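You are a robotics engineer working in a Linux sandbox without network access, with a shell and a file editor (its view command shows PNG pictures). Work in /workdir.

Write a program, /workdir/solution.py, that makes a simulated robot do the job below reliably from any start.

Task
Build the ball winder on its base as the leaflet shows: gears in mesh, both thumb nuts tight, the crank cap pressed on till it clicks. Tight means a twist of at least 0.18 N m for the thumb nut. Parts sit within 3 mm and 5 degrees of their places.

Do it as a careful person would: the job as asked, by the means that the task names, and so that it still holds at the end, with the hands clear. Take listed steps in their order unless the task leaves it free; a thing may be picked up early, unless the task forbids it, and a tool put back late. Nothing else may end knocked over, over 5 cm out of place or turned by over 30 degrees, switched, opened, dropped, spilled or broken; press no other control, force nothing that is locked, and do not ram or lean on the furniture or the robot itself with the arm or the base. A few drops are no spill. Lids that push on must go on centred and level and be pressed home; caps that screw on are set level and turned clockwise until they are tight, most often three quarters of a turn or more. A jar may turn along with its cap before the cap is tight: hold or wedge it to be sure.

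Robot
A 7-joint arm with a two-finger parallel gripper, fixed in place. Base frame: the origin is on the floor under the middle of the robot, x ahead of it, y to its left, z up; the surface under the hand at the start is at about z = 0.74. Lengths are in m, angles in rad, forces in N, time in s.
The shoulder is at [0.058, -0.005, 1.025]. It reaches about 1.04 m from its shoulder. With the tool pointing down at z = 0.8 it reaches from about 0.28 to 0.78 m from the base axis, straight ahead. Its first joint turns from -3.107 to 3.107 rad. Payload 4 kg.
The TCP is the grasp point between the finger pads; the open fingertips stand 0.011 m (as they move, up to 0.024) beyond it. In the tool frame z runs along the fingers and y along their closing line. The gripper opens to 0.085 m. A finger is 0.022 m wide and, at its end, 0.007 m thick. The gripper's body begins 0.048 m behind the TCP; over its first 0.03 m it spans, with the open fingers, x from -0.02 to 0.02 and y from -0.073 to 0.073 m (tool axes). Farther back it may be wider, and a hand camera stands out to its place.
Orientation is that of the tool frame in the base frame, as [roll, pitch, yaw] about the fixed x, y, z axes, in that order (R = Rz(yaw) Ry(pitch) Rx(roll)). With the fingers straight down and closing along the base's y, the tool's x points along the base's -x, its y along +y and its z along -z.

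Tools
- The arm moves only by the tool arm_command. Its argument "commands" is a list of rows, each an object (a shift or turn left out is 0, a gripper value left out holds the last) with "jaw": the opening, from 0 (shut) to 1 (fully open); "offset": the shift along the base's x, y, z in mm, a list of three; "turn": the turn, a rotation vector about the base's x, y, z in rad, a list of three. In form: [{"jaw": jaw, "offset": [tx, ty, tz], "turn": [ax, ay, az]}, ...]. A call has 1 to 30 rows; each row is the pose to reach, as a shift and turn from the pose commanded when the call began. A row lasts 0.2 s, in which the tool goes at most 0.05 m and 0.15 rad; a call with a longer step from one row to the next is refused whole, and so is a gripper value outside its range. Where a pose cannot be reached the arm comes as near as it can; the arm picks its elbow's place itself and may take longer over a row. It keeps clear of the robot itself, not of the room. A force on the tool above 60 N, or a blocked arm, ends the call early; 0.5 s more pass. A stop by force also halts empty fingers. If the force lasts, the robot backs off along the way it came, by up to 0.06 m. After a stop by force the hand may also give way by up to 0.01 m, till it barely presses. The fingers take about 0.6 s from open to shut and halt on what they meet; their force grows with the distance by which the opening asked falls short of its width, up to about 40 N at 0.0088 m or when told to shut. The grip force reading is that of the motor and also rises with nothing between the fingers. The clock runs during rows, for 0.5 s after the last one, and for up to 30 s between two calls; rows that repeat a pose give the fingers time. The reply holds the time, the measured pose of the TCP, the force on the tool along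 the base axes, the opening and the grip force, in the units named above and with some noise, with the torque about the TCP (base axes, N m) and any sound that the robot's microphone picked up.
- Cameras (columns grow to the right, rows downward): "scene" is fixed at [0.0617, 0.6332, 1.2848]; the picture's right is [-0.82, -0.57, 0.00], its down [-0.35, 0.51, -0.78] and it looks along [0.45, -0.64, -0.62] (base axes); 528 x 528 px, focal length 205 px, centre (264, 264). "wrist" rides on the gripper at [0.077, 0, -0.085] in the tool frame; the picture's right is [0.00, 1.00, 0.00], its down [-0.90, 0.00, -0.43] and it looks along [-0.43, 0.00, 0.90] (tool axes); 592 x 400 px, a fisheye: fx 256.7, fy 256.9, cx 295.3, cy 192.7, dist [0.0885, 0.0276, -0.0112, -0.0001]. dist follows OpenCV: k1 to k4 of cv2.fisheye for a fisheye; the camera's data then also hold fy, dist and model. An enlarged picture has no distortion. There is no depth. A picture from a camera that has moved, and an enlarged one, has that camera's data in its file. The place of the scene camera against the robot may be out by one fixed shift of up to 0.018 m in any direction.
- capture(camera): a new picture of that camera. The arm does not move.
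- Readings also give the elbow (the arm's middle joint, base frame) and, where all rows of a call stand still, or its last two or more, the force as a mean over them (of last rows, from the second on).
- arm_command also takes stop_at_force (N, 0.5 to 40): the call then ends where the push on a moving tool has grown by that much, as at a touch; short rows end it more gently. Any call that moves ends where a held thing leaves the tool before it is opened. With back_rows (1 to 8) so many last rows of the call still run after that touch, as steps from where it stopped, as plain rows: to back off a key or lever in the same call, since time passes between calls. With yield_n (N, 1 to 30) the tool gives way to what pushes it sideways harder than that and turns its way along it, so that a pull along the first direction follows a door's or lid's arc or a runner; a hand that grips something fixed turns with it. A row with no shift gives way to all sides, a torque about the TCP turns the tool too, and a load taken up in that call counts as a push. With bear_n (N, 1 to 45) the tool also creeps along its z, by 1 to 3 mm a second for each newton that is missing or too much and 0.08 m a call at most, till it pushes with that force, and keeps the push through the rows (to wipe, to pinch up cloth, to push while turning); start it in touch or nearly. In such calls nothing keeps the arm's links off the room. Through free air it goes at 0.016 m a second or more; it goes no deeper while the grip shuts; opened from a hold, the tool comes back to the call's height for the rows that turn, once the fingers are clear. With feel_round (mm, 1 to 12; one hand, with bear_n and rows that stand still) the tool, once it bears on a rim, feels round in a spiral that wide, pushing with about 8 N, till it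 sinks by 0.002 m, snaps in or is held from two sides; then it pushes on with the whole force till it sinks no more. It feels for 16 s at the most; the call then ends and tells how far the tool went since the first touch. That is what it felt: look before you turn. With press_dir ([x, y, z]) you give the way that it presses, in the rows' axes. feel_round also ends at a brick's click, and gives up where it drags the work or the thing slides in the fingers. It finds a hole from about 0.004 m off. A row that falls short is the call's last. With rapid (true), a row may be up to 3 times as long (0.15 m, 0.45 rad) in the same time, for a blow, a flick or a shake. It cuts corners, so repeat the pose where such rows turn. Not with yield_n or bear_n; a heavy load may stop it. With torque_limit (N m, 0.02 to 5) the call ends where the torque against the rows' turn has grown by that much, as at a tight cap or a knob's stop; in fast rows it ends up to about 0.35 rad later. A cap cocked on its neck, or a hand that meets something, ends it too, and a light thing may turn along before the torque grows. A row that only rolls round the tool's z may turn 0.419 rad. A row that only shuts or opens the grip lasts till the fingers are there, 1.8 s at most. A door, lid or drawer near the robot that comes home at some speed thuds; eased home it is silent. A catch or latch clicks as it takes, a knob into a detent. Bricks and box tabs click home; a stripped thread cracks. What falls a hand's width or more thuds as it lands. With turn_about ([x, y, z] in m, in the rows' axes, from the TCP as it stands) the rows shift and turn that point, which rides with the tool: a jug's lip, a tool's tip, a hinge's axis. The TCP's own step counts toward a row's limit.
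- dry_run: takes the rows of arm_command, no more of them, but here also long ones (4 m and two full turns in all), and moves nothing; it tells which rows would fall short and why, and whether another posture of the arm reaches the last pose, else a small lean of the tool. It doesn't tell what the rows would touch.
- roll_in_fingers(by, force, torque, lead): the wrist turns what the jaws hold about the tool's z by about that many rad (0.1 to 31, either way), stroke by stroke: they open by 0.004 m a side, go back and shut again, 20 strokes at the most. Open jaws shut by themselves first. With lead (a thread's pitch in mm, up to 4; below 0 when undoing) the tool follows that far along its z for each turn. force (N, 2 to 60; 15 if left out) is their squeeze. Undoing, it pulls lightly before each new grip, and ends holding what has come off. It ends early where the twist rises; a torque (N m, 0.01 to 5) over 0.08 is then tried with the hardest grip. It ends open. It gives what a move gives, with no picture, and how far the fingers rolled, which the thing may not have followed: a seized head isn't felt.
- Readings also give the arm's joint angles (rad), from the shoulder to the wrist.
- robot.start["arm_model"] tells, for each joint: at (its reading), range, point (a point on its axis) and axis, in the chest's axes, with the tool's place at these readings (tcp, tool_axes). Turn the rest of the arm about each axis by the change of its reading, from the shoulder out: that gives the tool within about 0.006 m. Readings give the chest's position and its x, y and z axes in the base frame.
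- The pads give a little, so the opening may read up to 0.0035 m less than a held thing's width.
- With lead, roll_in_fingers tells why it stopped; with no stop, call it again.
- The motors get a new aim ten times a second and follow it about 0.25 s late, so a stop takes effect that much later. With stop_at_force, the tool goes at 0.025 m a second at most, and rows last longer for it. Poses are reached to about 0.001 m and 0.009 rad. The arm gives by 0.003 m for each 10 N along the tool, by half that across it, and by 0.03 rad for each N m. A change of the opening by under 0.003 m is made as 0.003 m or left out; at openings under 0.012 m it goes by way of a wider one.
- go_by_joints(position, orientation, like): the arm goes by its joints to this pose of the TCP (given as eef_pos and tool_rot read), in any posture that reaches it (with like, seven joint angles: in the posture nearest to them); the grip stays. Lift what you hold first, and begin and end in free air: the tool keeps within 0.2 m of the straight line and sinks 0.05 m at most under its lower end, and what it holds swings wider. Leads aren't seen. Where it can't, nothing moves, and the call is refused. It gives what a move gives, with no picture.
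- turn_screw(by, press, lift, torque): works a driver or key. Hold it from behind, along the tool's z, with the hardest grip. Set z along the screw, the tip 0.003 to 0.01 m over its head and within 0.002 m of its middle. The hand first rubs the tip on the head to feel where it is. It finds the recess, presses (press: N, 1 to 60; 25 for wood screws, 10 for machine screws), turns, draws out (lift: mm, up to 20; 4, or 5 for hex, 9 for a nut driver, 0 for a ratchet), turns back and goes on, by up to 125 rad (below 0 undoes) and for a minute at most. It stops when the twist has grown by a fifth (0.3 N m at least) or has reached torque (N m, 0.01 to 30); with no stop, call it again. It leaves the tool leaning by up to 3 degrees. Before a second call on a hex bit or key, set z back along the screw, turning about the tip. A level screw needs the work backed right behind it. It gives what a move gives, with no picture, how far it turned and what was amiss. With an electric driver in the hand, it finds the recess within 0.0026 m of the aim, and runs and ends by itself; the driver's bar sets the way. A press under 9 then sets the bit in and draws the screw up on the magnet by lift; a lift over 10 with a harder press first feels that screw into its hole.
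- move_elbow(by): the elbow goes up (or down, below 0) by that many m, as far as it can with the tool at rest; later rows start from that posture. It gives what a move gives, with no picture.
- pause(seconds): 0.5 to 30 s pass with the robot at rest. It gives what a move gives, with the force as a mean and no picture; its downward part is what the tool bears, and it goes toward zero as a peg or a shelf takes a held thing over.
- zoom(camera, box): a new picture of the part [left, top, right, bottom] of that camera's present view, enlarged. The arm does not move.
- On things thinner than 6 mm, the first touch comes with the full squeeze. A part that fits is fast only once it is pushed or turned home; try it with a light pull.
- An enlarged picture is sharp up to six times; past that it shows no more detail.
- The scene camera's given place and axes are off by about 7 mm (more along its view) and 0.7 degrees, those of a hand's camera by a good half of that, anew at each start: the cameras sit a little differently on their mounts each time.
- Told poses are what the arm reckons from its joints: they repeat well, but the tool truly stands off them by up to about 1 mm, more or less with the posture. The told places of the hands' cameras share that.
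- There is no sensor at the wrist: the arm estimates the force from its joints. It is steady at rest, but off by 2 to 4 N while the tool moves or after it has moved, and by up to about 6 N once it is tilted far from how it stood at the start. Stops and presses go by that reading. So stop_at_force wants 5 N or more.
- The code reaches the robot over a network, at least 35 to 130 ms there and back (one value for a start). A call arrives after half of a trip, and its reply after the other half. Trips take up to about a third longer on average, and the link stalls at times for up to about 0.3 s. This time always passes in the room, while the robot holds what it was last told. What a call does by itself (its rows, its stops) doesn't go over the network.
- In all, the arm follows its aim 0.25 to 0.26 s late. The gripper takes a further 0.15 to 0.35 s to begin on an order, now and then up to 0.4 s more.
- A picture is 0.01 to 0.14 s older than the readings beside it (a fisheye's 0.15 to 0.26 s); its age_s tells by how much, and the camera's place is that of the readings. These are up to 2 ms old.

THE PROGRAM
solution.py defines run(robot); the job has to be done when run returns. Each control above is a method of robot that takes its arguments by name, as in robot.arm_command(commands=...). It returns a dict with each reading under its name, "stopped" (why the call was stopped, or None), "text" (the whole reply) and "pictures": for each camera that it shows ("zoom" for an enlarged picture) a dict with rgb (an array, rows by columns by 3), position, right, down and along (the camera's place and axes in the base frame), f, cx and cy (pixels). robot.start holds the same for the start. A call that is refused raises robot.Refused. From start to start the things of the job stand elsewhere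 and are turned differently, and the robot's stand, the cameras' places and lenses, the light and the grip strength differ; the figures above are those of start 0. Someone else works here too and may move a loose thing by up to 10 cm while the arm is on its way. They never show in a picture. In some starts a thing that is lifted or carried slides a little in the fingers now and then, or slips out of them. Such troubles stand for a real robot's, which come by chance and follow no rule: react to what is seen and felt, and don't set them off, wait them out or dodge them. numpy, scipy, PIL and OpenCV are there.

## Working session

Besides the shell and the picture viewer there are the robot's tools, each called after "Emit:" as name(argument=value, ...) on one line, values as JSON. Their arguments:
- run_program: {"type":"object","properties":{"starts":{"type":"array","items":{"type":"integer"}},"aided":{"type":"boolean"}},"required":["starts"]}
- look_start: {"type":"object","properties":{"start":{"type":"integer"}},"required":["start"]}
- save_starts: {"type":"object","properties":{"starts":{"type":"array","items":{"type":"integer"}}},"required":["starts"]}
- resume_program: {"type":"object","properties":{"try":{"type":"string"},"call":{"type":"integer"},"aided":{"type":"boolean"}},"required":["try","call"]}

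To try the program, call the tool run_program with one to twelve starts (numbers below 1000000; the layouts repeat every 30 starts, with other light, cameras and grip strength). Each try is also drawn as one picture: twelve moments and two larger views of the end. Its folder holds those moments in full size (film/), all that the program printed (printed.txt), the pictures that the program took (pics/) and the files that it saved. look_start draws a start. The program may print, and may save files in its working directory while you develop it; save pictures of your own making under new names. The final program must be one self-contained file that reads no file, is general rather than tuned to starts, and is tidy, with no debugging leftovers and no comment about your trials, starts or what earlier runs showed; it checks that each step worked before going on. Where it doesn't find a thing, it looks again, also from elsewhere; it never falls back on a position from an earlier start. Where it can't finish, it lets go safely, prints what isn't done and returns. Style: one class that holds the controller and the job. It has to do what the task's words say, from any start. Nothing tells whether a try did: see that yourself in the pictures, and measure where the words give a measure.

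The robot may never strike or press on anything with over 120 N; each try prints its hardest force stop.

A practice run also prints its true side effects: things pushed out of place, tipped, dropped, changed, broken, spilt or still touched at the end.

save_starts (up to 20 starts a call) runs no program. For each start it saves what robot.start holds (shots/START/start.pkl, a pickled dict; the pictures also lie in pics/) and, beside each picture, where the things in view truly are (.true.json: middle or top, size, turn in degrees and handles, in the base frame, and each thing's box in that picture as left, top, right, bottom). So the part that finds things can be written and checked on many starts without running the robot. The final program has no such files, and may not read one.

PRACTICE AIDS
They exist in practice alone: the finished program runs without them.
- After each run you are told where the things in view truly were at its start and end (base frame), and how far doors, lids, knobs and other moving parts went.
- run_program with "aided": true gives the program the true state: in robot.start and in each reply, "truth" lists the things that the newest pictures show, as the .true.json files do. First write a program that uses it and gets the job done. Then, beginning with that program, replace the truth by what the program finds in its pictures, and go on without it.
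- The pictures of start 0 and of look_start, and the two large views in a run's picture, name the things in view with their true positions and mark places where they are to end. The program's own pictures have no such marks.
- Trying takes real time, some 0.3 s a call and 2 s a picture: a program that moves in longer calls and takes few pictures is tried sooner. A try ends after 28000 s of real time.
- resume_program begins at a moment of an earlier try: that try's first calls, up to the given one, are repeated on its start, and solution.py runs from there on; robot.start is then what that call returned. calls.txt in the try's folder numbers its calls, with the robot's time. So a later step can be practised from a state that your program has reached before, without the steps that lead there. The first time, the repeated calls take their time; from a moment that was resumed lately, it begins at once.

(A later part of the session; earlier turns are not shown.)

View /tmp/m.png

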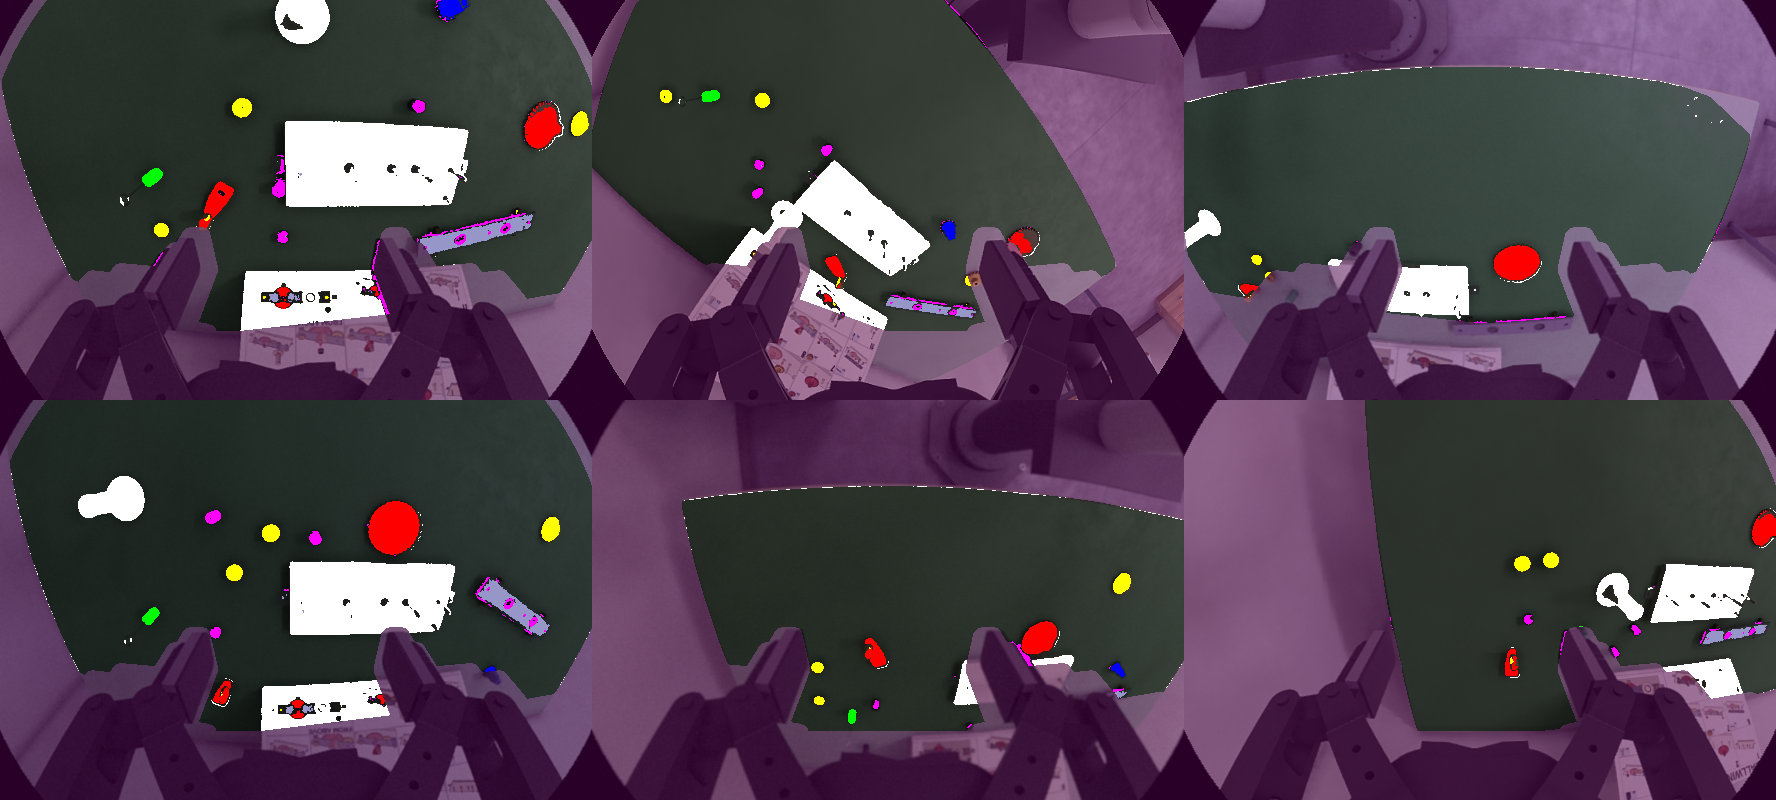

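```bash
cd /workdir && ls && cat src/a_geometry.py
```

```text
dev.py
lib0.py
m_base.py
m_base2.py
m_col.py
m_fing.py
m_parts.py
m_parts2.py
montage.py
pics
runs
shots
solution.py
src
start0
t_find.py
vis.py
"""Builds the ball winder on its base, in the order of the leaflet.

Lengths are in mm, angles in rad, poses are 4 x 4 matrices. A part's own frame has its origin in
the middle of its foot, with z up its bore. The winder's frame lies on top of its base, with x to
the right and y to the back as in the leaflet's view from above.
"""
from types import SimpleNamespace as Record

import cv2
import numpy as np
from scipy.spatial.transform import Rotation

PI = np.pi
DEG = PI / 180
UP = np.array([0.0, 0.0, 1.0])
inv = np.linalg.inv
norm = np.linalg.norm


# ---------------------------------------------------------------- poses

def pose(p=(0, 0, 0), turn=(0, 0, 0)):
    """The pose at p, turned by a rotation vector."""
    T = np.eye(4)
    T[:3, :3] = Rotation.from_rotvec(turn).as_matrix()
    T[:3, 3] = p
    return T


def upright(p, yaw=0.0):
    return pose(p, (0, 0, yaw))


def apply(T, points):
    return np.asarray(points, float) @ T[:3, :3].T + T[:3, 3]


def nudged(T, shift=(0, 0, 0), turn=(0, 0, 0)):
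    """T shifted, and turned about its own origin, along the world's axes."""
    moved = pose(turn=turn) @ T
    moved[:3, 3] = T[:3, 3] + shift
    return moved


def turn_between(A, B):
    return Rotation.from_matrix(B[:3, :3] @ A[:3, :3].T).as_rotvec()


def yaw_of(T):
    return np.arctan2(T[1, 0] - T[0, 1], T[0, 0] + T[1, 1])


def lean_of(T):
    return np.arccos(np.clip(T[2, 2], -1, 1))


def wrap(angle, period=2 * PI):
    return (angle + period / 2) % period - period / 2


# ---------------------------------------------------------------- solids

def drum(z0, z1, r0, r1=None, x=0, y=0):
    return ("drum", x, y, z0, z1, r0, r0 if r1 is None else r1)


def box(z0, z1, half_x, half_y, x=0, y=0):
    return ("box", x, y, z0, z1, half_x, half_y)


def bar(z0, z1, half_x, half_y):
    """A long box in six pieces, so that its outline can bend in the fisheye."""
    return [box(z0, z1, half_x / 6 + 0.3, half_y, x=half_x * k / 6) for k in range(-5, 6, 2)]


def gap_to(solids, points):
    """Distance of each point from the nearest solid; below zero inside."""
    gap = np.full(points.shape[:-1], np.inf)
    for form, x, y, z0, z1, a, b in solids:
        dx, dy, z = points[..., 0] - x, points[..., 1] - y, points[..., 2]
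        if form == "drum":
            side = np.hypot(dx, dy) - a - (b - a) * np.clip((z - z0) / (z1 - z0), 0, 1)
        else:
            side = np.maximum(abs(dx) - a, abs(dy) - b)
        gap = np.minimum(gap, np.maximum(side, np.maximum(z0 - z, z - z1)))
    return gap


def skin(solids, step=5.0):
    """Points spread over the surfaces of the solids."""
    points = []
    for form, x, y, z0, z1, a, b in solids:
        if form == "drum":
            rim = np.linspace(0, 2 * PI, max(10, int(2 * PI * max(a, b) / step)), endpoint=False)
            rim, half = np.column_stack([np.cos(rim), np.sin(rim)]), max(a, b)
        else:
            t = np.linspace(-1, 1, int(2 * max(a, b) / step) + 2)
            rim = np.vstack([np.column_stack(c) for s in (-1, 1) for c in ((t, 0 * t + s), (0 * t + s, t))])
            half = min(a, b)
        levels = [(1, t) for t in np.linspace(0, 1, int((z1 - z0) / step) + 2)]
        levels += [(s, 1) for s in np.arange(0, 1, min(1, 1.5 * step / half))]
        for scale, t in levels:
            size = a + (b - a) * t if form == "drum" else np.array([a, b])
            points.append(np.column_stack([rim * size * scale + (x, y), np.full(len(rim), z0 + (z1 - z0) * t)]))
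    return np.vstack(points)


def hidden(solids, points, eye, margin):
    """Which points the solids, grown by margin, hide from the eye."""
    steps = np.concatenate([np.arange(0.7, 12, 0.7), np.arange(12, 140, 2.0)])
    way = (eye - points) / norm(eye - points, axis=1, keepdims=True)
    return (gap_to(solids, points[:, None] + way[:, None] * steps[:, None]) < margin).any(axis=1)


# ---------------------------------------------------------------- edges: rows of place and direction

def ring(r, z, x=0, y=0):
    a = np.linspace(0, 2 * PI, int(np.clip(5 * r, 28, 90)), endpoint=False)
    return np.column_stack([x + r * np.cos(a), y + r * np.sin(a), z + 0 * a, -np.sin(a), np.cos(a), 0 * a])


def line(a, b, count=None, trim=0.08):
    a, b = np.array(a, float), np.array(b, float)
    length = norm(b - a)
    t = np.linspace(trim, 1 - trim, count or int(np.clip(length / 1.5, 3, 50)))[:, None]
    return np.hstack([a + t * (b - a), np.tile((b - a) / length, (len(t), 1))])


def square(half_x, half_y):
    return np.array([[half_x, half_y], [-half_x, half_y], [-half_x, -half_y], [half_x, -half_y]])


def polygon(corners, z):
    return np.vstack([line((*a, z), (*b, z)) for a, b in zip(corners, np.roll(corners, -1, axis=0))])


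def flanks(eye, z0, z1, r0, r1=None, x=0, y=0):
    """The two lines at which a drum's side is seen to end."""
    r1 = r0 if r1 is None else r1
    dx, dy = eye[0] - x, eye[1] - y
    spread = np.arccos(np.clip((r0 + (r1 - r0) * (eye[2] - z0) / (z1 - z0)) / (np.hypot(dx, dy) + 1e-6), -1, 1))
    count = int(np.clip((z1 - z0) / 2, 4, 16))
    return np.vstack([line((x + r0 * np.cos(a), y + r0 * np.sin(a), z0),
                           (x + r1 * np.cos(a), y + r1 * np.sin(a), z1), count)
                      for a in np.arctan2(dy, dx) + np.array([-spread, spread])])


def rounded_block(eye, corners, z0, z1, radius):
    """The outline of a block with rounded edges; its corners run anticlockwise."""
    edges = []
    for a, b in zip(corners, np.roll(corners, -1, axis=0)):
        out = np.array([b[1] - a[1], a[0] - b[0]]) / norm(b - a)
        across = (eye[:2] - a) @ out + radius
        z = z1 - radius if across < radius else z0 + radius
        rise = eye[2] - z
        angle = np.arctan2(rise, across) - np.arccos(radius / np.hypot(across, rise))
        shift, z = out * radius * (np.cos(angle) - 1), z + radius * np.sin(angle)
        edges.append(line((*(a + shift), z), (*(b + shift), z), trim=min(0.3, 4 / norm(b - a))))
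    return np.vstack(edges)


def teeth(count, root, tip):
    tooth = [line((root, s * 2.3, 8), (tip, s * 0.95, 8), 2, 0.3) for s in (-1, 1)]
    tooth.append(line((tip, -1, 8), (tip, 1, 8), 1, 0.5))
    tooth = np.vstack(tooth)
    turns = [upright((0, 0, 0), 2 * PI * k / count) for k in range(count)]
    return np.vstack([np.hstack([apply(T, tooth[:, :3]), apply(T, tooth[:, 3:])]) for T in turns])


def hoop(eye, z, radius, wire):
    a = np.linspace(0, 2 * PI, 28, endpoint=False)
    middle = np.column_stack([radius * np.cos(a), 0 * a, z + radius * np.sin(a)])
    along = np.column_stack([-np.sin(a), 0 * a, np.cos(a)])
    out = np.cross(along, eye - middle)
    out /= norm(out, axis=1, keepdims=True)
    return np.vstack([np.hstack([middle + s * wire * out, along]) for s in (-1, 1)])


# ---------------------------------------------------------------- the kit

BASE_HEIGHT = 16.0
PINS = {"large": (45.1, 0, 54), "middle": (-17.7, 0, 29), "small": (-55.5, 0, 54),
        "right": (115, 0, 43), "left": (-115, 0, 43), "corner": (-118, 47, 18)}
AXLES = ("large", "middle", "small")
CRANK_ARM = np.array([[-13.5, -13.5], [13.5, -13.5], [53, -7.3], [53, 7.3], [13.5, 13.5], [-13.5, 13.5]])
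DRIVE_EDGES = np.vstack([ring(4.2, 41), polygon(square(6.8, 6.8), 41), polygon(square(8, 8), 39.5),
                         ring(11.4, 27), ring(12, 26.4)]
                        + [line((*c, 27), (*c, 39.5)) for c in square(8, 8)])
DRIVE_SOLIDS = [drum(0, 26.6, 12), box(20, 39.8, 8, 8), box(30, 41, 6.8, 6.8)]


def base_edges(eye):
    edges = [rounded_block(eye, square(135, 62), -BASE_HEIGHT, 0, 2)]
    for name, (x, y, top) in PINS.items():
        edges += [ring(2.95 if name in ("left", "right") else 2.8, top, x, y), flanks(eye, 4, top - 3, 4, x=x, y=y)]
        if name in AXLES:
            edges.append(ring(8, 2, x, y))
    return edges


def plate_edges(eye):
    holes = (("left", 4.3), ("right", 4.3), ("middle", 4.2), ("large", 12.5), ("small", 12.5))
    return [polygon(square(128, 20), 5)] + [ring(r, 5, PINS[name][0]) for name, r in holes]


def shape(colour, solids, edges, period=None, painted=None):
    """period: the turn after which it looks the same; painted: its solids that have the colour."""
    painted = solids[:painted]
    return Record(colour=colour, solids=solids, edges=edges, period=period, skin=skin(solids, 4.0),
                  hulls=[skin([s], 12.0) for s in painted], middle=skin(painted).mean(axis=0),
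                  height=max(s[4] for s in solids))


SHAPES = {
    "base": shape("white", bar(-BASE_HEIGHT, 0, 134.3, 61.5) + [drum(0, top - 2, 4, x=x, y=y) for x, y, top in PINS.values()]
                  + [box(-BASE_HEIGHT, -10, 8, 11, x=x) for x in (-142, 142)], base_edges, 2 * PI, painted=6),
    "leaflet": shape("white", [box(-12, 0, 210, 164)], lambda eye: [polygon(square(210, 164), 0)], 2 * PI),
    "plate": shape("grey", bar(0, 5, 127.7, 20), plate_edges, 2 * PI),
    "large": shape("red", [drum(0, 7.9, 40)] + DRIVE_SOLIDS,
                   lambda eye: [teeth(32, 37, 42.1), DRIVE_EDGES, flanks(eye, 9, 26, 12)], PI / 2),
    "cone": shape("white", [drum(0, 4, 34), drum(3, 84, 17.3, 12.9), drum(83, 88, 15, 14)],
                  lambda eye: [ring(34, 0), ring(34, 4), ring(15, 84), ring(14, 88), flanks(eye, 5, 78, 17.2, 13.2)]),
    "middle": shape("yellow", [drum(0, 7.9, 22.5), drum(0, 20.6, 9)],
                    lambda eye: [teeth(18, 19.6, 24.7), ring(4.2, 21), ring(8.4, 21), ring(9, 20.4), flanks(eye, 9, 20, 9)],
                    2 * PI / 18),
    "small": shape("blue", [drum(0, 7.9, 15)] + DRIVE_SOLIDS,
                   lambda eye: [teeth(12, 12.1, 17.2), DRIVE_EDGES, flanks(eye, 9, 26, 12)], PI / 2),
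    "crank": shape("red", [box(0, 11.5, 13, 13), box(0, 11.5, 11, 11, x=22), box(0, 11.5, 11, 8, x=41),
                           drum(11, 43, 7, 9, x=44.5), drum(42.5, 48, 9, 4.5, x=44.5)],
                   lambda eye: [polygon(square(8.25, 8.25), 12), rounded_block(eye, CRANK_ARM, 0, 12, 1.5)], 2 * PI),
    "nut": shape("yellow", [drum(4, 14.5, 12.6), drum(0, 5, 8)],
                 lambda eye: [ring(4.3, 14.5), ring(12.5, 14.4), ring(12.7, 4), flanks(eye, 4, 14, 12.8)]),
    "guide": shape("green", [drum(0, 30, 10), drum(29.5, 35, 10, 5), drum(34, 84, 1.3), box(83, 100, 8, 1)],
                   lambda eye: [ring(10, 0), ring(10, 16.5), ring(10, 30), ring(5, 35), flanks(eye, 1, 29, 10),
                                flanks(eye, 38, 80, 1.5), hoop(eye, 91, 7.5, 1.3)], PI, painted=2),
    "spacer": shape("black", [drum(0, 23.6, 9)],
                    lambda eye: [ring(4.4, 24), ring(8.4, 24), ring(9, 23.4), ring(9, 0.5), flanks(eye, 1, 23, 9)]),
    "cap": shape("black", [drum(0, 10, 10), drum(9, 12.6, 9.4), drum(12, 14.5, 8.5, 3)],
                 lambda eye: [ring(10, 0), ring(10, 10), ring(9.4, 12.6), flanks(eye, 1, 10, 10)]),
}
KIT = {"plate": 1, "large": 1, "cone": 1, "middle": 1, "small": 1, "crank": 1, "nut": 2, "guide": 1, "spacer": 2, "cap": 1}


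# ---------------------------------------------------------------- the hand, in the tool's frame

FULL_OPENING = 85.0
TOLD_MOUNT = pose((76.9, 0, -83.5), (0, -np.arcsin(0.4301), 0)) @ upright((0, 0, 0), PI / 2)


def fingertip(opening):
    """How far the fingertips stand beyond the TCP."""
    return np.sqrt(57.5 ** 2 - (opening / 2 - 5.7) ** 2) - 33


def finger_solids(opening):
    tip, half = fingertip(opening), opening / 2
    return [solid for s in (-1, 1) for solid in (
        box(tip - 37.5, tip, 11, 3.5, y=s * (half + 3.5)),
        box(tip - 37.5, tip - 8, 8, 3.5, y=s * (half + 9)),
        box(tip - 58, tip - 36, 19.5, 9, y=s * (half + 10)),
        box(tip - 58, tip - 36, 14, 17, y=s * (half + 18)),
        box(-66, tip - 56, 19.5, half / 4 + 24, y=s * (0.75 * half + 25)))]


def hand_solids(opening):
    body = [box(-100, -60, 30, 70), drum(-330, -72, 46), box(-130, -84, 15, 22, x=-48)]
    cameras = [box(-135, -74, 38, 20, x=68), box(-180, -140, 40, 50, x=42)]
    return finger_solids(opening) + body + cameras


def pad_edges(opening):
    tip, half = fingertip(opening) - 3, opening / 2
    edges = []
    for s in (-1, 1):
        plain, near, far = s * half, s * (half + 1.6), s * (half + 6.65)
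        edges += [line((11, y, tip), (11, y, tip - 34.2), 16) for y in (near, far)]
        edges += [line((11, near, z), (11, far, z), 6, 0.2) for z in (tip, tip - 34.2)]
        edges += [line((-11, plain, tip - 4), (-11, plain, tip - 34), 16), line((-11, plain, tip), (11, plain, tip), 10, 0.2)]
    return np.vstack(edges)
```

```bash
cd /workdir && cat src/b_vision.py dev.py t_find.py montage.py lib0.py
```

```text
# ---------------------------------------------------------------- pictures

def make_view(picture, mount, opening):
    """A picture of the hand's camera, with the pose of the tool and of the camera on its true mount."""
    told = pose(1000 * np.asarray(picture["position"]))
    told[:3, :3] = Rotation.from_matrix(np.column_stack([picture[k] for k in ("right", "down", "along")])).as_matrix()
    tool = told @ inv(TOLD_MOUNT)
    rgb = picture["rgb"].astype(np.float32)
    return Record(rgb=rgb, tone=cv2.GaussianBlur(np.log(rgb + 25), (0, 0), 0.9), tool=tool, camera=tool @ mount,
                  opening=opening, lens=lens_of(picture), size=rgb.shape[1::-1])


def lens_of(picture):
    return Record(focal=np.array([picture["f"], picture.get("fy", picture["f"])]),
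                  centre=np.array([picture["cx"], picture["cy"]]), bend=picture.get("dist"))


def bent(lens, angle):
    return angle * np.polyval([*lens.bend[::-1], 1], angle * angle)


def to_pixels(lens, q):
    """Pixels of points given in the camera's frame."""
    if lens.bend is None:
        return q[..., :2] / np.maximum(q[..., 2:], 1e-3) * lens.focal + lens.centre
    r = np.hypot(q[..., 0], q[..., 1]) + 1e-9
    angle = np.minimum(np.arctan2(r, q[..., 2]), 1.45)
    return q[..., :2] * (bent(lens, angle) / r)[..., None] * lens.focal + lens.centre


def project(view, points):
    return to_pixels(view.lens, apply(inv(view.camera), points))


def on_level(view, pixel, z):
    """The point at height z that a pixel shows, or None above the horizon."""
    d = (np.asarray(pixel) - view.lens.centre) / view.lens.focal
    ray = np.array([*d, 1.0])
    if view.lens.bend is not None:
        angles = np.linspace(0, 1.45, 300)
        angle = np.interp(norm(d), bent(view.lens, angles), angles)
        ray = np.array([*(d / (norm(d) + 1e-9) * np.sin(angle)), np.cos(angle)])
    ray, eye = view.camera[:3, :3] @ ray, view.camera[:3, 3]
    return eye + ray * (z - eye[2]) / ray[2] if ray[2] < -0.25 * norm(ray) else None


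def in_frame(view, pixels, margin=4):
    return ((pixels > margin) & (pixels < np.array(view.size) - margin)).all(axis=-1)


def grown(mask, by):
    return cv2.dilate(mask.astype(np.uint8), cv2.getStructuringElement(cv2.MORPH_ELLIPSE, (2 * by + 1,) * 2)) > 0


def stencil(view, hulls, T):
    """The pixels that convex pieces at the pose T cover."""
    mask = np.zeros(view.size[::-1], np.uint8)
    for hull in hulls:
        pixels = np.clip(project(view, apply(T, hull)), -2000, 2000)
        cv2.fillConvexPoly(mask, cv2.convexHull(np.round(8 * pixels).astype(np.int32)), 1, shift=3)
    return mask > 0


def cover_of(view, solids, T):
    return stencil(view, [skin([s], 15.0) for s in solids], T)


# ---------------------------------------------------------------- finding things by colour and outline

def sort_colours(view):
    """Masks of the kit's colours, judged against the table nearby; 'open' is what can be judged."""
    log = np.log(cv2.GaussianBlur(view.rgb, (0, 0), 0.6) + 8)
    red, blue, light = log[..., 0] - log[..., 1], log[..., 2] - log[..., 1], log[..., 1]
    free = ~grown(cover_of(view, finger_solids(view.opening) + [box(-80, -58, 30, 45)], view.tool), 6)
    if view.lens.bend is not None:
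        v, u = np.indices(light.shape)
        free &= np.hypot(u - view.lens.centre[0], v - view.lens.centre[1]) < 315
    greenness = -(red + blue)
    lit = free & (light > 3.8)
    greenish = lit & (greenness > 0.75 * np.percentile(greenness[lit], 90)) & (red < 0)
    if not greenish.any():
        greenish = lit
    table = lit & (np.hypot(red - np.median(red[greenish]), blue - np.median(blue[greenish])) < 0.08)

    def against_table(x):
        sums = cv2.resize(np.dstack([x * table, table]).astype(np.float32), None, fx=1 / 8, fy=1 / 8, interpolation=cv2.INTER_AREA)
        sums = cv2.GaussianBlur(sums, (0, 0), 4) + 0.002 * sums.mean(axis=(0, 1)) + 1e-9
        return x - cv2.resize(sums[..., 0] / sums[..., 1], view.size)

    red, blue, light = against_table(red), against_table(blue), against_table(light)
    table = free & (np.hypot(red, blue) < 0.09)
    solid = cv2.morphologyEx(table.astype(np.uint8), cv2.MORPH_OPEN, np.ones((7, 7), np.uint8))
    count, labels, stats, _ = cv2.connectedComponentsWithStats(solid)
    areas = stats[1:, cv2.CC_STAT_AREA]
    top = np.zeros_like(solid)
    if count > 1:
        wide = np.isin(labels, 1 + np.flatnonzero(areas > 0.05 * areas.max()))
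        cv2.fillConvexPoly(top, cv2.convexHull(cv2.findNonZero(wide.astype(np.uint8))), 1)
    plain = (red > 0.05) & (red < 0.3)
    return {"open": free & (top > 0), "table": table,
            "white": plain & (red > 0.09) & (blue > -0.06) & (blue < 0.17) & (light > -0.12),
            "grey": (red > 0.03) & (red < 0.24) & (blue > 0.15) & (blue < 0.4) & (light > -0.85),
            "black": (red > -0.05) & (red < 0.3) & (blue > 0.03) & (blue < 0.32) & (light < -0.58),
            "red": (red > 0.3) & (blue > -0.3 - 0.1 * red) & ((red > 0.5) | (light > -0.1)),
            "yellow": (red > 0.14) & (red < 0.7) & (blue < -0.24),
            "blue": (red < -0.08) & (blue > 0.28),
            "green": (red < -0.2) & (blue < 0.02)}


def match_outline(view, colours, kind, T, reach):
    """Slides a part's outline over its colour, up to reach pixels. Gives a score up to 1 and the pose."""
    form = SHAPES[kind]
    inner = stencil(view, form.hulls, T)
    if inner.sum() < 12:
        return -1.0, T
    band = int(np.clip(np.sqrt(inner.sum()) / 8, 2, 6))
    x, y, w, h = cv2.boundingRect(inner.astype(np.uint8))
    pad = band + 1 + reach

    def cut(mask, margin):
        return np.pad(mask, pad)[y + pad - margin:y + h + pad + margin, x + pad - margin:x + w + pad + margin]

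    inner = cut(inner, band + 1)
    outer = grown(inner, band + 1) & ~grown(inner, 1)

    def share(mask, area):
        window = cut(mask & colours["open"], pad).astype(np.float32)
        return cv2.matchTemplate(window, area.astype(np.float32), cv2.TM_CCORR) / area.sum()

    colour = colours[form.colour]
    seen_in, seen_out = share(colours["open"], inner), share(colours["open"], outer)
    score = share(colour, inner) / (seen_in + 0.02) - share(colour, outer) / (seen_out + 0.02)
    score *= np.minimum(1, 0.45 + 0.7 * seen_in) * np.minimum(1, 0.4 + 1.2 * share(colours["table"], outer) / (seen_out + 0.02))
    row, column = np.unravel_index(score.argmax(), score.shape)
    middle = apply(T, form.middle)
    found = on_level(view, project(view, middle) + (column - reach, row - reach), middle[2])
    return (-1.0, T) if found is None else (float(score.max()), nudged(T, found - middle))


def find_outlines(view, colours, kind, stances, turns):
    """All places where a part may be, in any of the stances (poses at the origin) and turns: (score, pose)."""
    form = SHAPES[kind]
    mask = (colours[form.colour] & colours["open"]).astype(np.uint8)
    mask = cv2.morphologyEx(mask, cv2.MORPH_OPEN, np.ones((3, 3), np.uint8))
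    _, _, stats, centres = cv2.connectedComponentsWithStats(cv2.morphologyEx(mask, cv2.MORPH_CLOSE, np.ones((3, 3), np.uint8)))
    step, found = 2 * PI / turns, []
    for (_, _, w, h, area), centre in zip(stats[1:], centres[1:]):
        options = []
        for stance in stances:
            middle = on_level(view, centre, apply(stance, form.middle)[2])
            if middle is None or area < 10:
                continue
            poses = [nudged(stance, turn=(0, 0, k * step)) for k in range(turns)]
            poses = [nudged(T, middle - apply(T, form.middle)) for T in poses]
            expected = stencil(view, form.hulls, poses[0]).sum()
            if 0.25 * expected < area < 4 * expected:
                reach = 3 + max(w, h) // 3
                options += [match_outline(view, colours, kind, T, reach) for T in poses]
        if options:
            score, T = max(options, key=lambda o: o[0])
            for fine in (step / 2, step / 4, step / 8) if turns > 1 else (0,):
                middle = apply(T, form.middle)
                poses = [nudged(T, turn=(0, 0, a)) for a in {-fine, 0, fine}]
                score, T = max((match_outline(view, colours, kind, nudged(P, middle - apply(P, form.middle)), 4)
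                                for P in poses), key=lambda o: o[0])
            found.append((score, T))
    return sorted(found, key=lambda o: -o[0])


# ---------------------------------------------------------------- fitting a part's edges

def visible_edges(view, kind, T, blockers):
    """A part's edges that the view shows, in the part's frame. blockers: (solids, pose, margin)."""
    form, eye = SHAPES[kind], view.camera[:3, 3]
    edges = np.vstack(form.edges(apply(inv(T), eye)))
    edges = edges[in_frame(view, project(view, apply(T, edges[:, :3])))]
    teeth_clear = [drum(0, 7.9, s[5] - 3) if s[4] == 7.9 else s for s in form.solids]
    for solids, B, margin in [(teeth_clear, T, -0.25)] + blockers:
        edges = edges[~hidden(solids, apply(inv(B) @ T, edges[:, :3]), apply(inv(B), eye), margin)]
    return edges


def pixels_and_normals(view, T, edges):
    pixels = project(view, apply(T, edges[:, :3]))
    along = project(view, apply(T, edges[:, :3] + 0.1 * edges[:, 3:])) - pixels
    return pixels, along[:, ::-1] * (1, -1) / (norm(along, axis=1, keepdims=True) + 1e-9)


def contrast_across(view, pixels, normals, reach):
    """The contrast along each normal, every half pixel out to reach."""
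    offsets = np.arange(-reach - 1, reach + 1.25, 0.5)
    profile = 0
    for side in (-1.5, 0, 1.5):
        places = (pixels + side * normals[:, ::-1] * (1, -1))[:, None] + normals[:, None] * offsets[:, None]
        profile = profile + cv2.remap(view.tone, places.astype(np.float32), None, cv2.INTER_LINEAR,
                                      borderMode=cv2.BORDER_REPLICATE)
    return offsets[2:-2], norm(profile[:, 4:] - profile[:, :-4], axis=2) / 6


def pair_edges(view, T, edges, reach):
    """For each edge point the picture's edge nearby: its pixel, its normal and a weight (0 for none)."""
    pixels, normals = pixels_and_normals(view, T, edges)
    offsets, contrast = contrast_across(view, pixels, normals, reach)
    before, here, after = contrast[:, :-2], contrast[:, 1:-1], contrast[:, 2:]
    merit = ((here >= before) & (here > after) & (here > 0.012)) * np.sqrt(here) * np.exp(-(offsets[1:-1] / reach) ** 2)
    best = (np.arange(len(edges)), merit.argmax(axis=1))
    a, b, c = before[best], here[best], after[best]
    shift = offsets[1:-1][best[1]] + 0.25 * np.clip((a - c) / np.minimum(a - 2 * b + c, -1e-9), -1, 1)
    return pixels + normals * shift[:, None], normals, (merit[best] > 0) * np.minimum(b / 0.05, 1)


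def solve(misfit, x, sigma, weights, scale):
    """One robust Gauss-Newton step on x, which a prior of width sigma draws to zero."""
    at_x = misfit(x)
    slopes = np.column_stack([(misfit(x + 0.01 * s) - at_x) / 0.01 for s in np.diag(sigma)])
    step = np.zeros(len(x))
    for k in range(8):
        w = 0.25 * weights / (1 + ((at_x + slopes @ step) / (scale * (3 if k < 2 else 1))) ** 2) ** 2
        step = -np.linalg.solve(slopes.T @ (slopes * w[:, None]) + np.eye(len(x)), slopes.T @ (w * at_x) + x / sigma)
    return x + step * sigma


def search_edges(view, kind, poses, shifts, blockers):
    """The pose, out of poses and shifts of them, whose edges meet most contrast. Gives (score, pose)."""
    best = (-1.0, poses[0])
    for T in poses:
        edges = visible_edges(view, kind, T, blockers)
        if len(edges) < 20:
            continue
        points = apply(T, edges[:, :3])
        pixels, normals = pixels_and_normals(view, T, edges)
        slopes = np.column_stack([((project(view, points + axis) - pixels) * normals).sum(axis=1) for axis in np.eye(3)])
        across = shifts @ slopes.T
        reach = int(abs(across).max()) + 2
        _, contrast = contrast_across(view, pixels, normals, reach)
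        merit = contrast / (contrast + 0.03)
        merit = cv2.blur(merit, (3, 1)) - 0.5 * cv2.blur(merit, (21, 1))
        scores = merit[np.arange(len(edges)), np.round(2 * (across + reach)).astype(int)].mean(axis=1)
        if scores.max() > best[0]:
            best = (float(scores.max()), nudged(T, shifts[scores.argmax()]))
    return best


def grid(step, *spans):
    """Shifts on a grid; each span is a vector out to which it goes both ways."""
    lines = [np.linspace(-1, 1, 2 * int(np.ceil(norm(s) / step)) + 1) for s in spans]
    return np.stack(np.meshgrid(*lines), axis=-1).reshape(-1, len(spans)) @ np.array(spans, float)


def fit_edges(view, kind, T, sigma, blockers, prior=None, axes=np.eye(3), reaches=(4, 3, 2, 2)):
    """Refines a pose; sigma bounds shift and turn along axes from the prior. Gives (share of edges met, pose)."""
    prior = T if prior is None else prior
    sigma = np.maximum(sigma, 1e-5)
    x = np.concatenate([axes.T @ (T[:3, 3] - prior[:3, 3]), axes.T @ turn_between(prior, T)])

    def placed(x):
        return nudged(prior, axes @ x[:3], axes @ x[3:])

    for reach in reaches:
        edges = visible_edges(view, kind, placed(x), blockers)
        if len(edges) < 20:
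            return 0.0, T
        targets, normals, weights = pair_edges(view, placed(x), edges, reach)

        def misfit(x):
            return ((project(view, apply(placed(x), edges[:, :3])) - targets) * normals).sum(axis=1)

        x = solve(misfit, x, sigma, weights, 0.35 * reach)
    return float(np.mean((abs(misfit(x)) < 1) & (weights > 0))), placed(x)


def fit_mount(views, bases):
    """The camera's true mount and the base's pose, from views with the base's pose as each shows it."""
    middle = np.mean([T[:3, 3] for T in bases], axis=0)
    heading = np.angle(sum(np.exp(1j * yaw_of(T)) for T in bases))
    x, sigma = np.zeros(10), np.array([5, 5, 5, 0.01, 0.01, 0.01, 10, 10, 5, 0.05])

    def unpack(x):
        return nudged(TOLD_MOUNT, x[:3], x[3:6]), upright(middle + x[6:9], heading + x[9])

    for number, reach in enumerate((2, 2, 6, 4, 3, 2, 2)):
        pairs = []
        for view, base in zip(views, bases):
            if number > 1:
                view.camera, base = view.tool @ unpack(x)[0], unpack(x)[1]
                pads = pad_edges(view.opening)
                pads = pads[in_frame(view, project(view, apply(view.tool, pads[:, :3])))]
                if len(pads):
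                    pairs.append((view, False, pads, *pair_edges(view, view.tool, pads, reach + 1)))
            edges = visible_edges(view, "base", base, [(finger_solids(view.opening), view.tool, 5)])
            pairs.append((view, True, edges, *pair_edges(view, base, edges, reach)))

        def misfit(x):
            mount, base = unpack(x)
            parts = []
            for view, on_base, edges, targets, normals, _ in pairs:
                seen = inv(view.tool @ mount) @ (base if on_base else view.tool)
                parts.append(((to_pixels(view.lens, apply(seen, edges[:, :3])) - targets) * normals).sum(axis=1))
            return np.concatenate(parts)

        weights = np.concatenate([pair[-1] for pair in pairs])
        x = solve(misfit, x, sigma, weights, 20 if number == 0 else 0.35 * reach)
    return (float(np.mean((abs(misfit(x)) < 1) & (weights > 0))), *unpack(x))
import pickle,json,glob,os,time
exec(open('/workdir/src/a_geometry.py').read()+open('/workdir/src/b_vision.py').read())
from montage import montage
np.set_printoptions(precision=2,suppress=True,linewidth=200)
TRUE={'large gear':'large','middle gear':'middle','small gear':'small','bridge plate':'plate','spacer':'spacer','crank':'crank','winding cone':'cone','yarn guide':'guide','thumb nut':'nut','crank cap':'cap','leaflet':'leaflet'}
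def bgr(v): return cv2.cvtColor(v.rgb.astype(np.uint8),cv2.COLOR_RGB2BGR)
def truth(s):
    T={}
    for c in('scene','wrist'):
        for x in json.load(open(f'/workdir/shots/{s}/pics/000_{c}.true.json'))['things']:
            if x['name'] in TRUE: T[(TRUE[x['name']],tuple(x['centre']))]=x
    return [(k[0],np.array(k[1])*1000,x['yaw']) for k,x in T.items()]
exec(open('dev.py').read())
print(TOLD_MOUNT)
ims=[]
for s in range(40):
    d=pickle.load(open(f'shots/{s}/start.pkl','rb')); v=make_view(d['pictures']['wrist'],TOLD_MOUNT,85); t0=time.time(); C=sort_colours(v)
    f=find_outlines(v,C,'base',[pose((0,0,756))],36)
    L=[(c[:2],y) for k,c,y in truth(s) if k=='leaflet']
    print(s,[(round(a,2),T[:2,3].round(),round(wrap(yaw_of(T)+PI/2,PI)/DEG-90,1)) for a,T in f[:2]],L,round(time.time()-t0,1))
    if s in(0,2,8,9,12,24):
        im=bgr(v)//3
        for c,col in dict(white=(255,255,255),grey=(200,150,150),black=(255,0,255),red=(0,0,255),yellow=(0,255,255),blue=(255,0,0),green=(0,255,0)).items(): im[C[c]&C['open']]=col
        im[~C['open']]=bgr(v)[~C['open']]//2+[40,0,40]
        ims.append(im)
montage(ims,'/tmp/m.png',3)
import sys,cv2,numpy as np
def montage(files,out,cols=3,scale=1.0,label=True):
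    ims=[cv2.imread(f) if isinstance(f,str) else f for f in files]
    ims=[cv2.resize(i,None,fx=scale,fy=scale,interpolation=cv2.INTER_CUBIC if scale>1 else cv2.INTER_AREA) for i in ims]
    h=max(i.shape[0] for i in ims);w=max(i.shape[1] for i in ims)
    rows=(len(ims)+cols-1)//cols
    M=np.zeros((rows*h,cols*w,3),np.uint8)
    for k,i in enumerate(ims):
        i=i.copy()
        if label and isinstance(files[k],str): cv2.putText(i,files[k][-28:],(3,12),0,0.4,(0,255,255),1)
        M[k//cols*h:k//cols*h+i.shape[0],k%cols*w:k%cols*w+i.shape[1]]=i
    cv2.imwrite(out,M)
if __name__=='__main__':
    montage(sys.argv[4:],sys.argv[1],int(sys.argv[2]),float(sys.argv[3]))
import numpy as np, cv2, pickle, json
from scipy.spatial.transform import Rotation as Rot
D=Rot.from_euler('xyz',[np.pi,0,np.pi])
def ori(yaw,tilt=0.0):
    return Rot.from_rotvec([0,0,yaw])*Rot.from_rotvec([0,-tilt,0])*D
class Ex:
    def __init__(s,robot):
        s.r=robot; s.last=robot.start; s.log=[]
    @property
    def p(s): return np.array(s.last['eef_pos'])
    @property
    def R(s): return Rot.from_euler('xyz',s.last['tool_rot'])
    def move(s,pt,Rt=None,jaw=None,step=0.04,hold=2,**kw):
        Rt=s.R if Rt is None else Rt
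        d=np.array(pt)-s.p; rv=(Rt*s.R.inv()).as_rotvec()
        n=int(max(1,np.ceil(np.linalg.norm(d)/step),np.ceil(np.linalg.norm(rv)/0.14)))
        rows=[{'offset':list(d*1000*(k+1)/n),'turn':list(rv*(k+1)/n)} for k in range(n)]
        if jaw is not None:
            for r in rows: r['jaw']=jaw
        rows+= [rows[-1]]*hold
        r=s.r.arm_command(commands=rows[:30],**kw); s.last=r
        return r
    def brief(s,tag=''):
        r=s.last
        print(tag,r['time'],r['eef_pos'],r['tool_rot'],'F',r['wrist_force'],r.get('mean force'),'M',r['moment'],'w',r['gripper_width'],r['grip_force'],'q',r['joint angles'],r['stopped'] or '')
    def px(s,P):
        r=s.last; R=Rot.from_euler('xyz',r['tool_rot']).as_matrix()
        t=R.T@(np.array(P)-r['eef_pos'])-[0.077,0,-0.085]
        v=np.array([t[1],t@[-0.9024,0,-0.4308],t@[-0.4308,0,0.9024]])
        return cv2.fisheye.projectPoints(v.reshape(1,1,3),np.zeros(3),np.zeros(3),np.array([[256.7,0,295.3],[0,256.9,192.7],[0,0,1]]),np.array([0.0885,0.0276,-0.0112,-0.0001]))[0].ravel()
    def zoombox(s,box,tag='',camera='wrist'):
        z=s.r.zoom(camera=camera,box=[int(b) for b in box])
        s.log.append((tag,z['pictures']['zoom'],{k:v for k,v in s.last.items() if k!='pictures'})); return z
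    def zoomat(s,P,half,tag=''):
        uv=s.px(P); uv=np.clip(uv,half,[592-half,400-half])
        return s.zoombox([uv[0]-half,uv[1]-half,uv[0]+half,uv[1]+half],tag)
    def cap(s,tag='',camera='wrist'):
        z=s.r.capture(camera=camera); s.log.append((tag,z['pictures'][camera],{k:v for k,v in s.last.items() if k!='pictures'})); return z
    def scenezoom(s,P,half,tag=''):
        c=s.r.start['pictures']['scene']; d=np.array(P)-c['position']
        u=c['cx']+c['f']*(d@c['right'])/(d@c['along']); v=c['cy']+c['f']*(d@c['down'])/(d@c['along'])
        return s.zoombox([u-half,v-half,u+half,v+half],tag,'scene')
    def save(s): pickle.dump(s.log,open('log.pkl','wb'))
```

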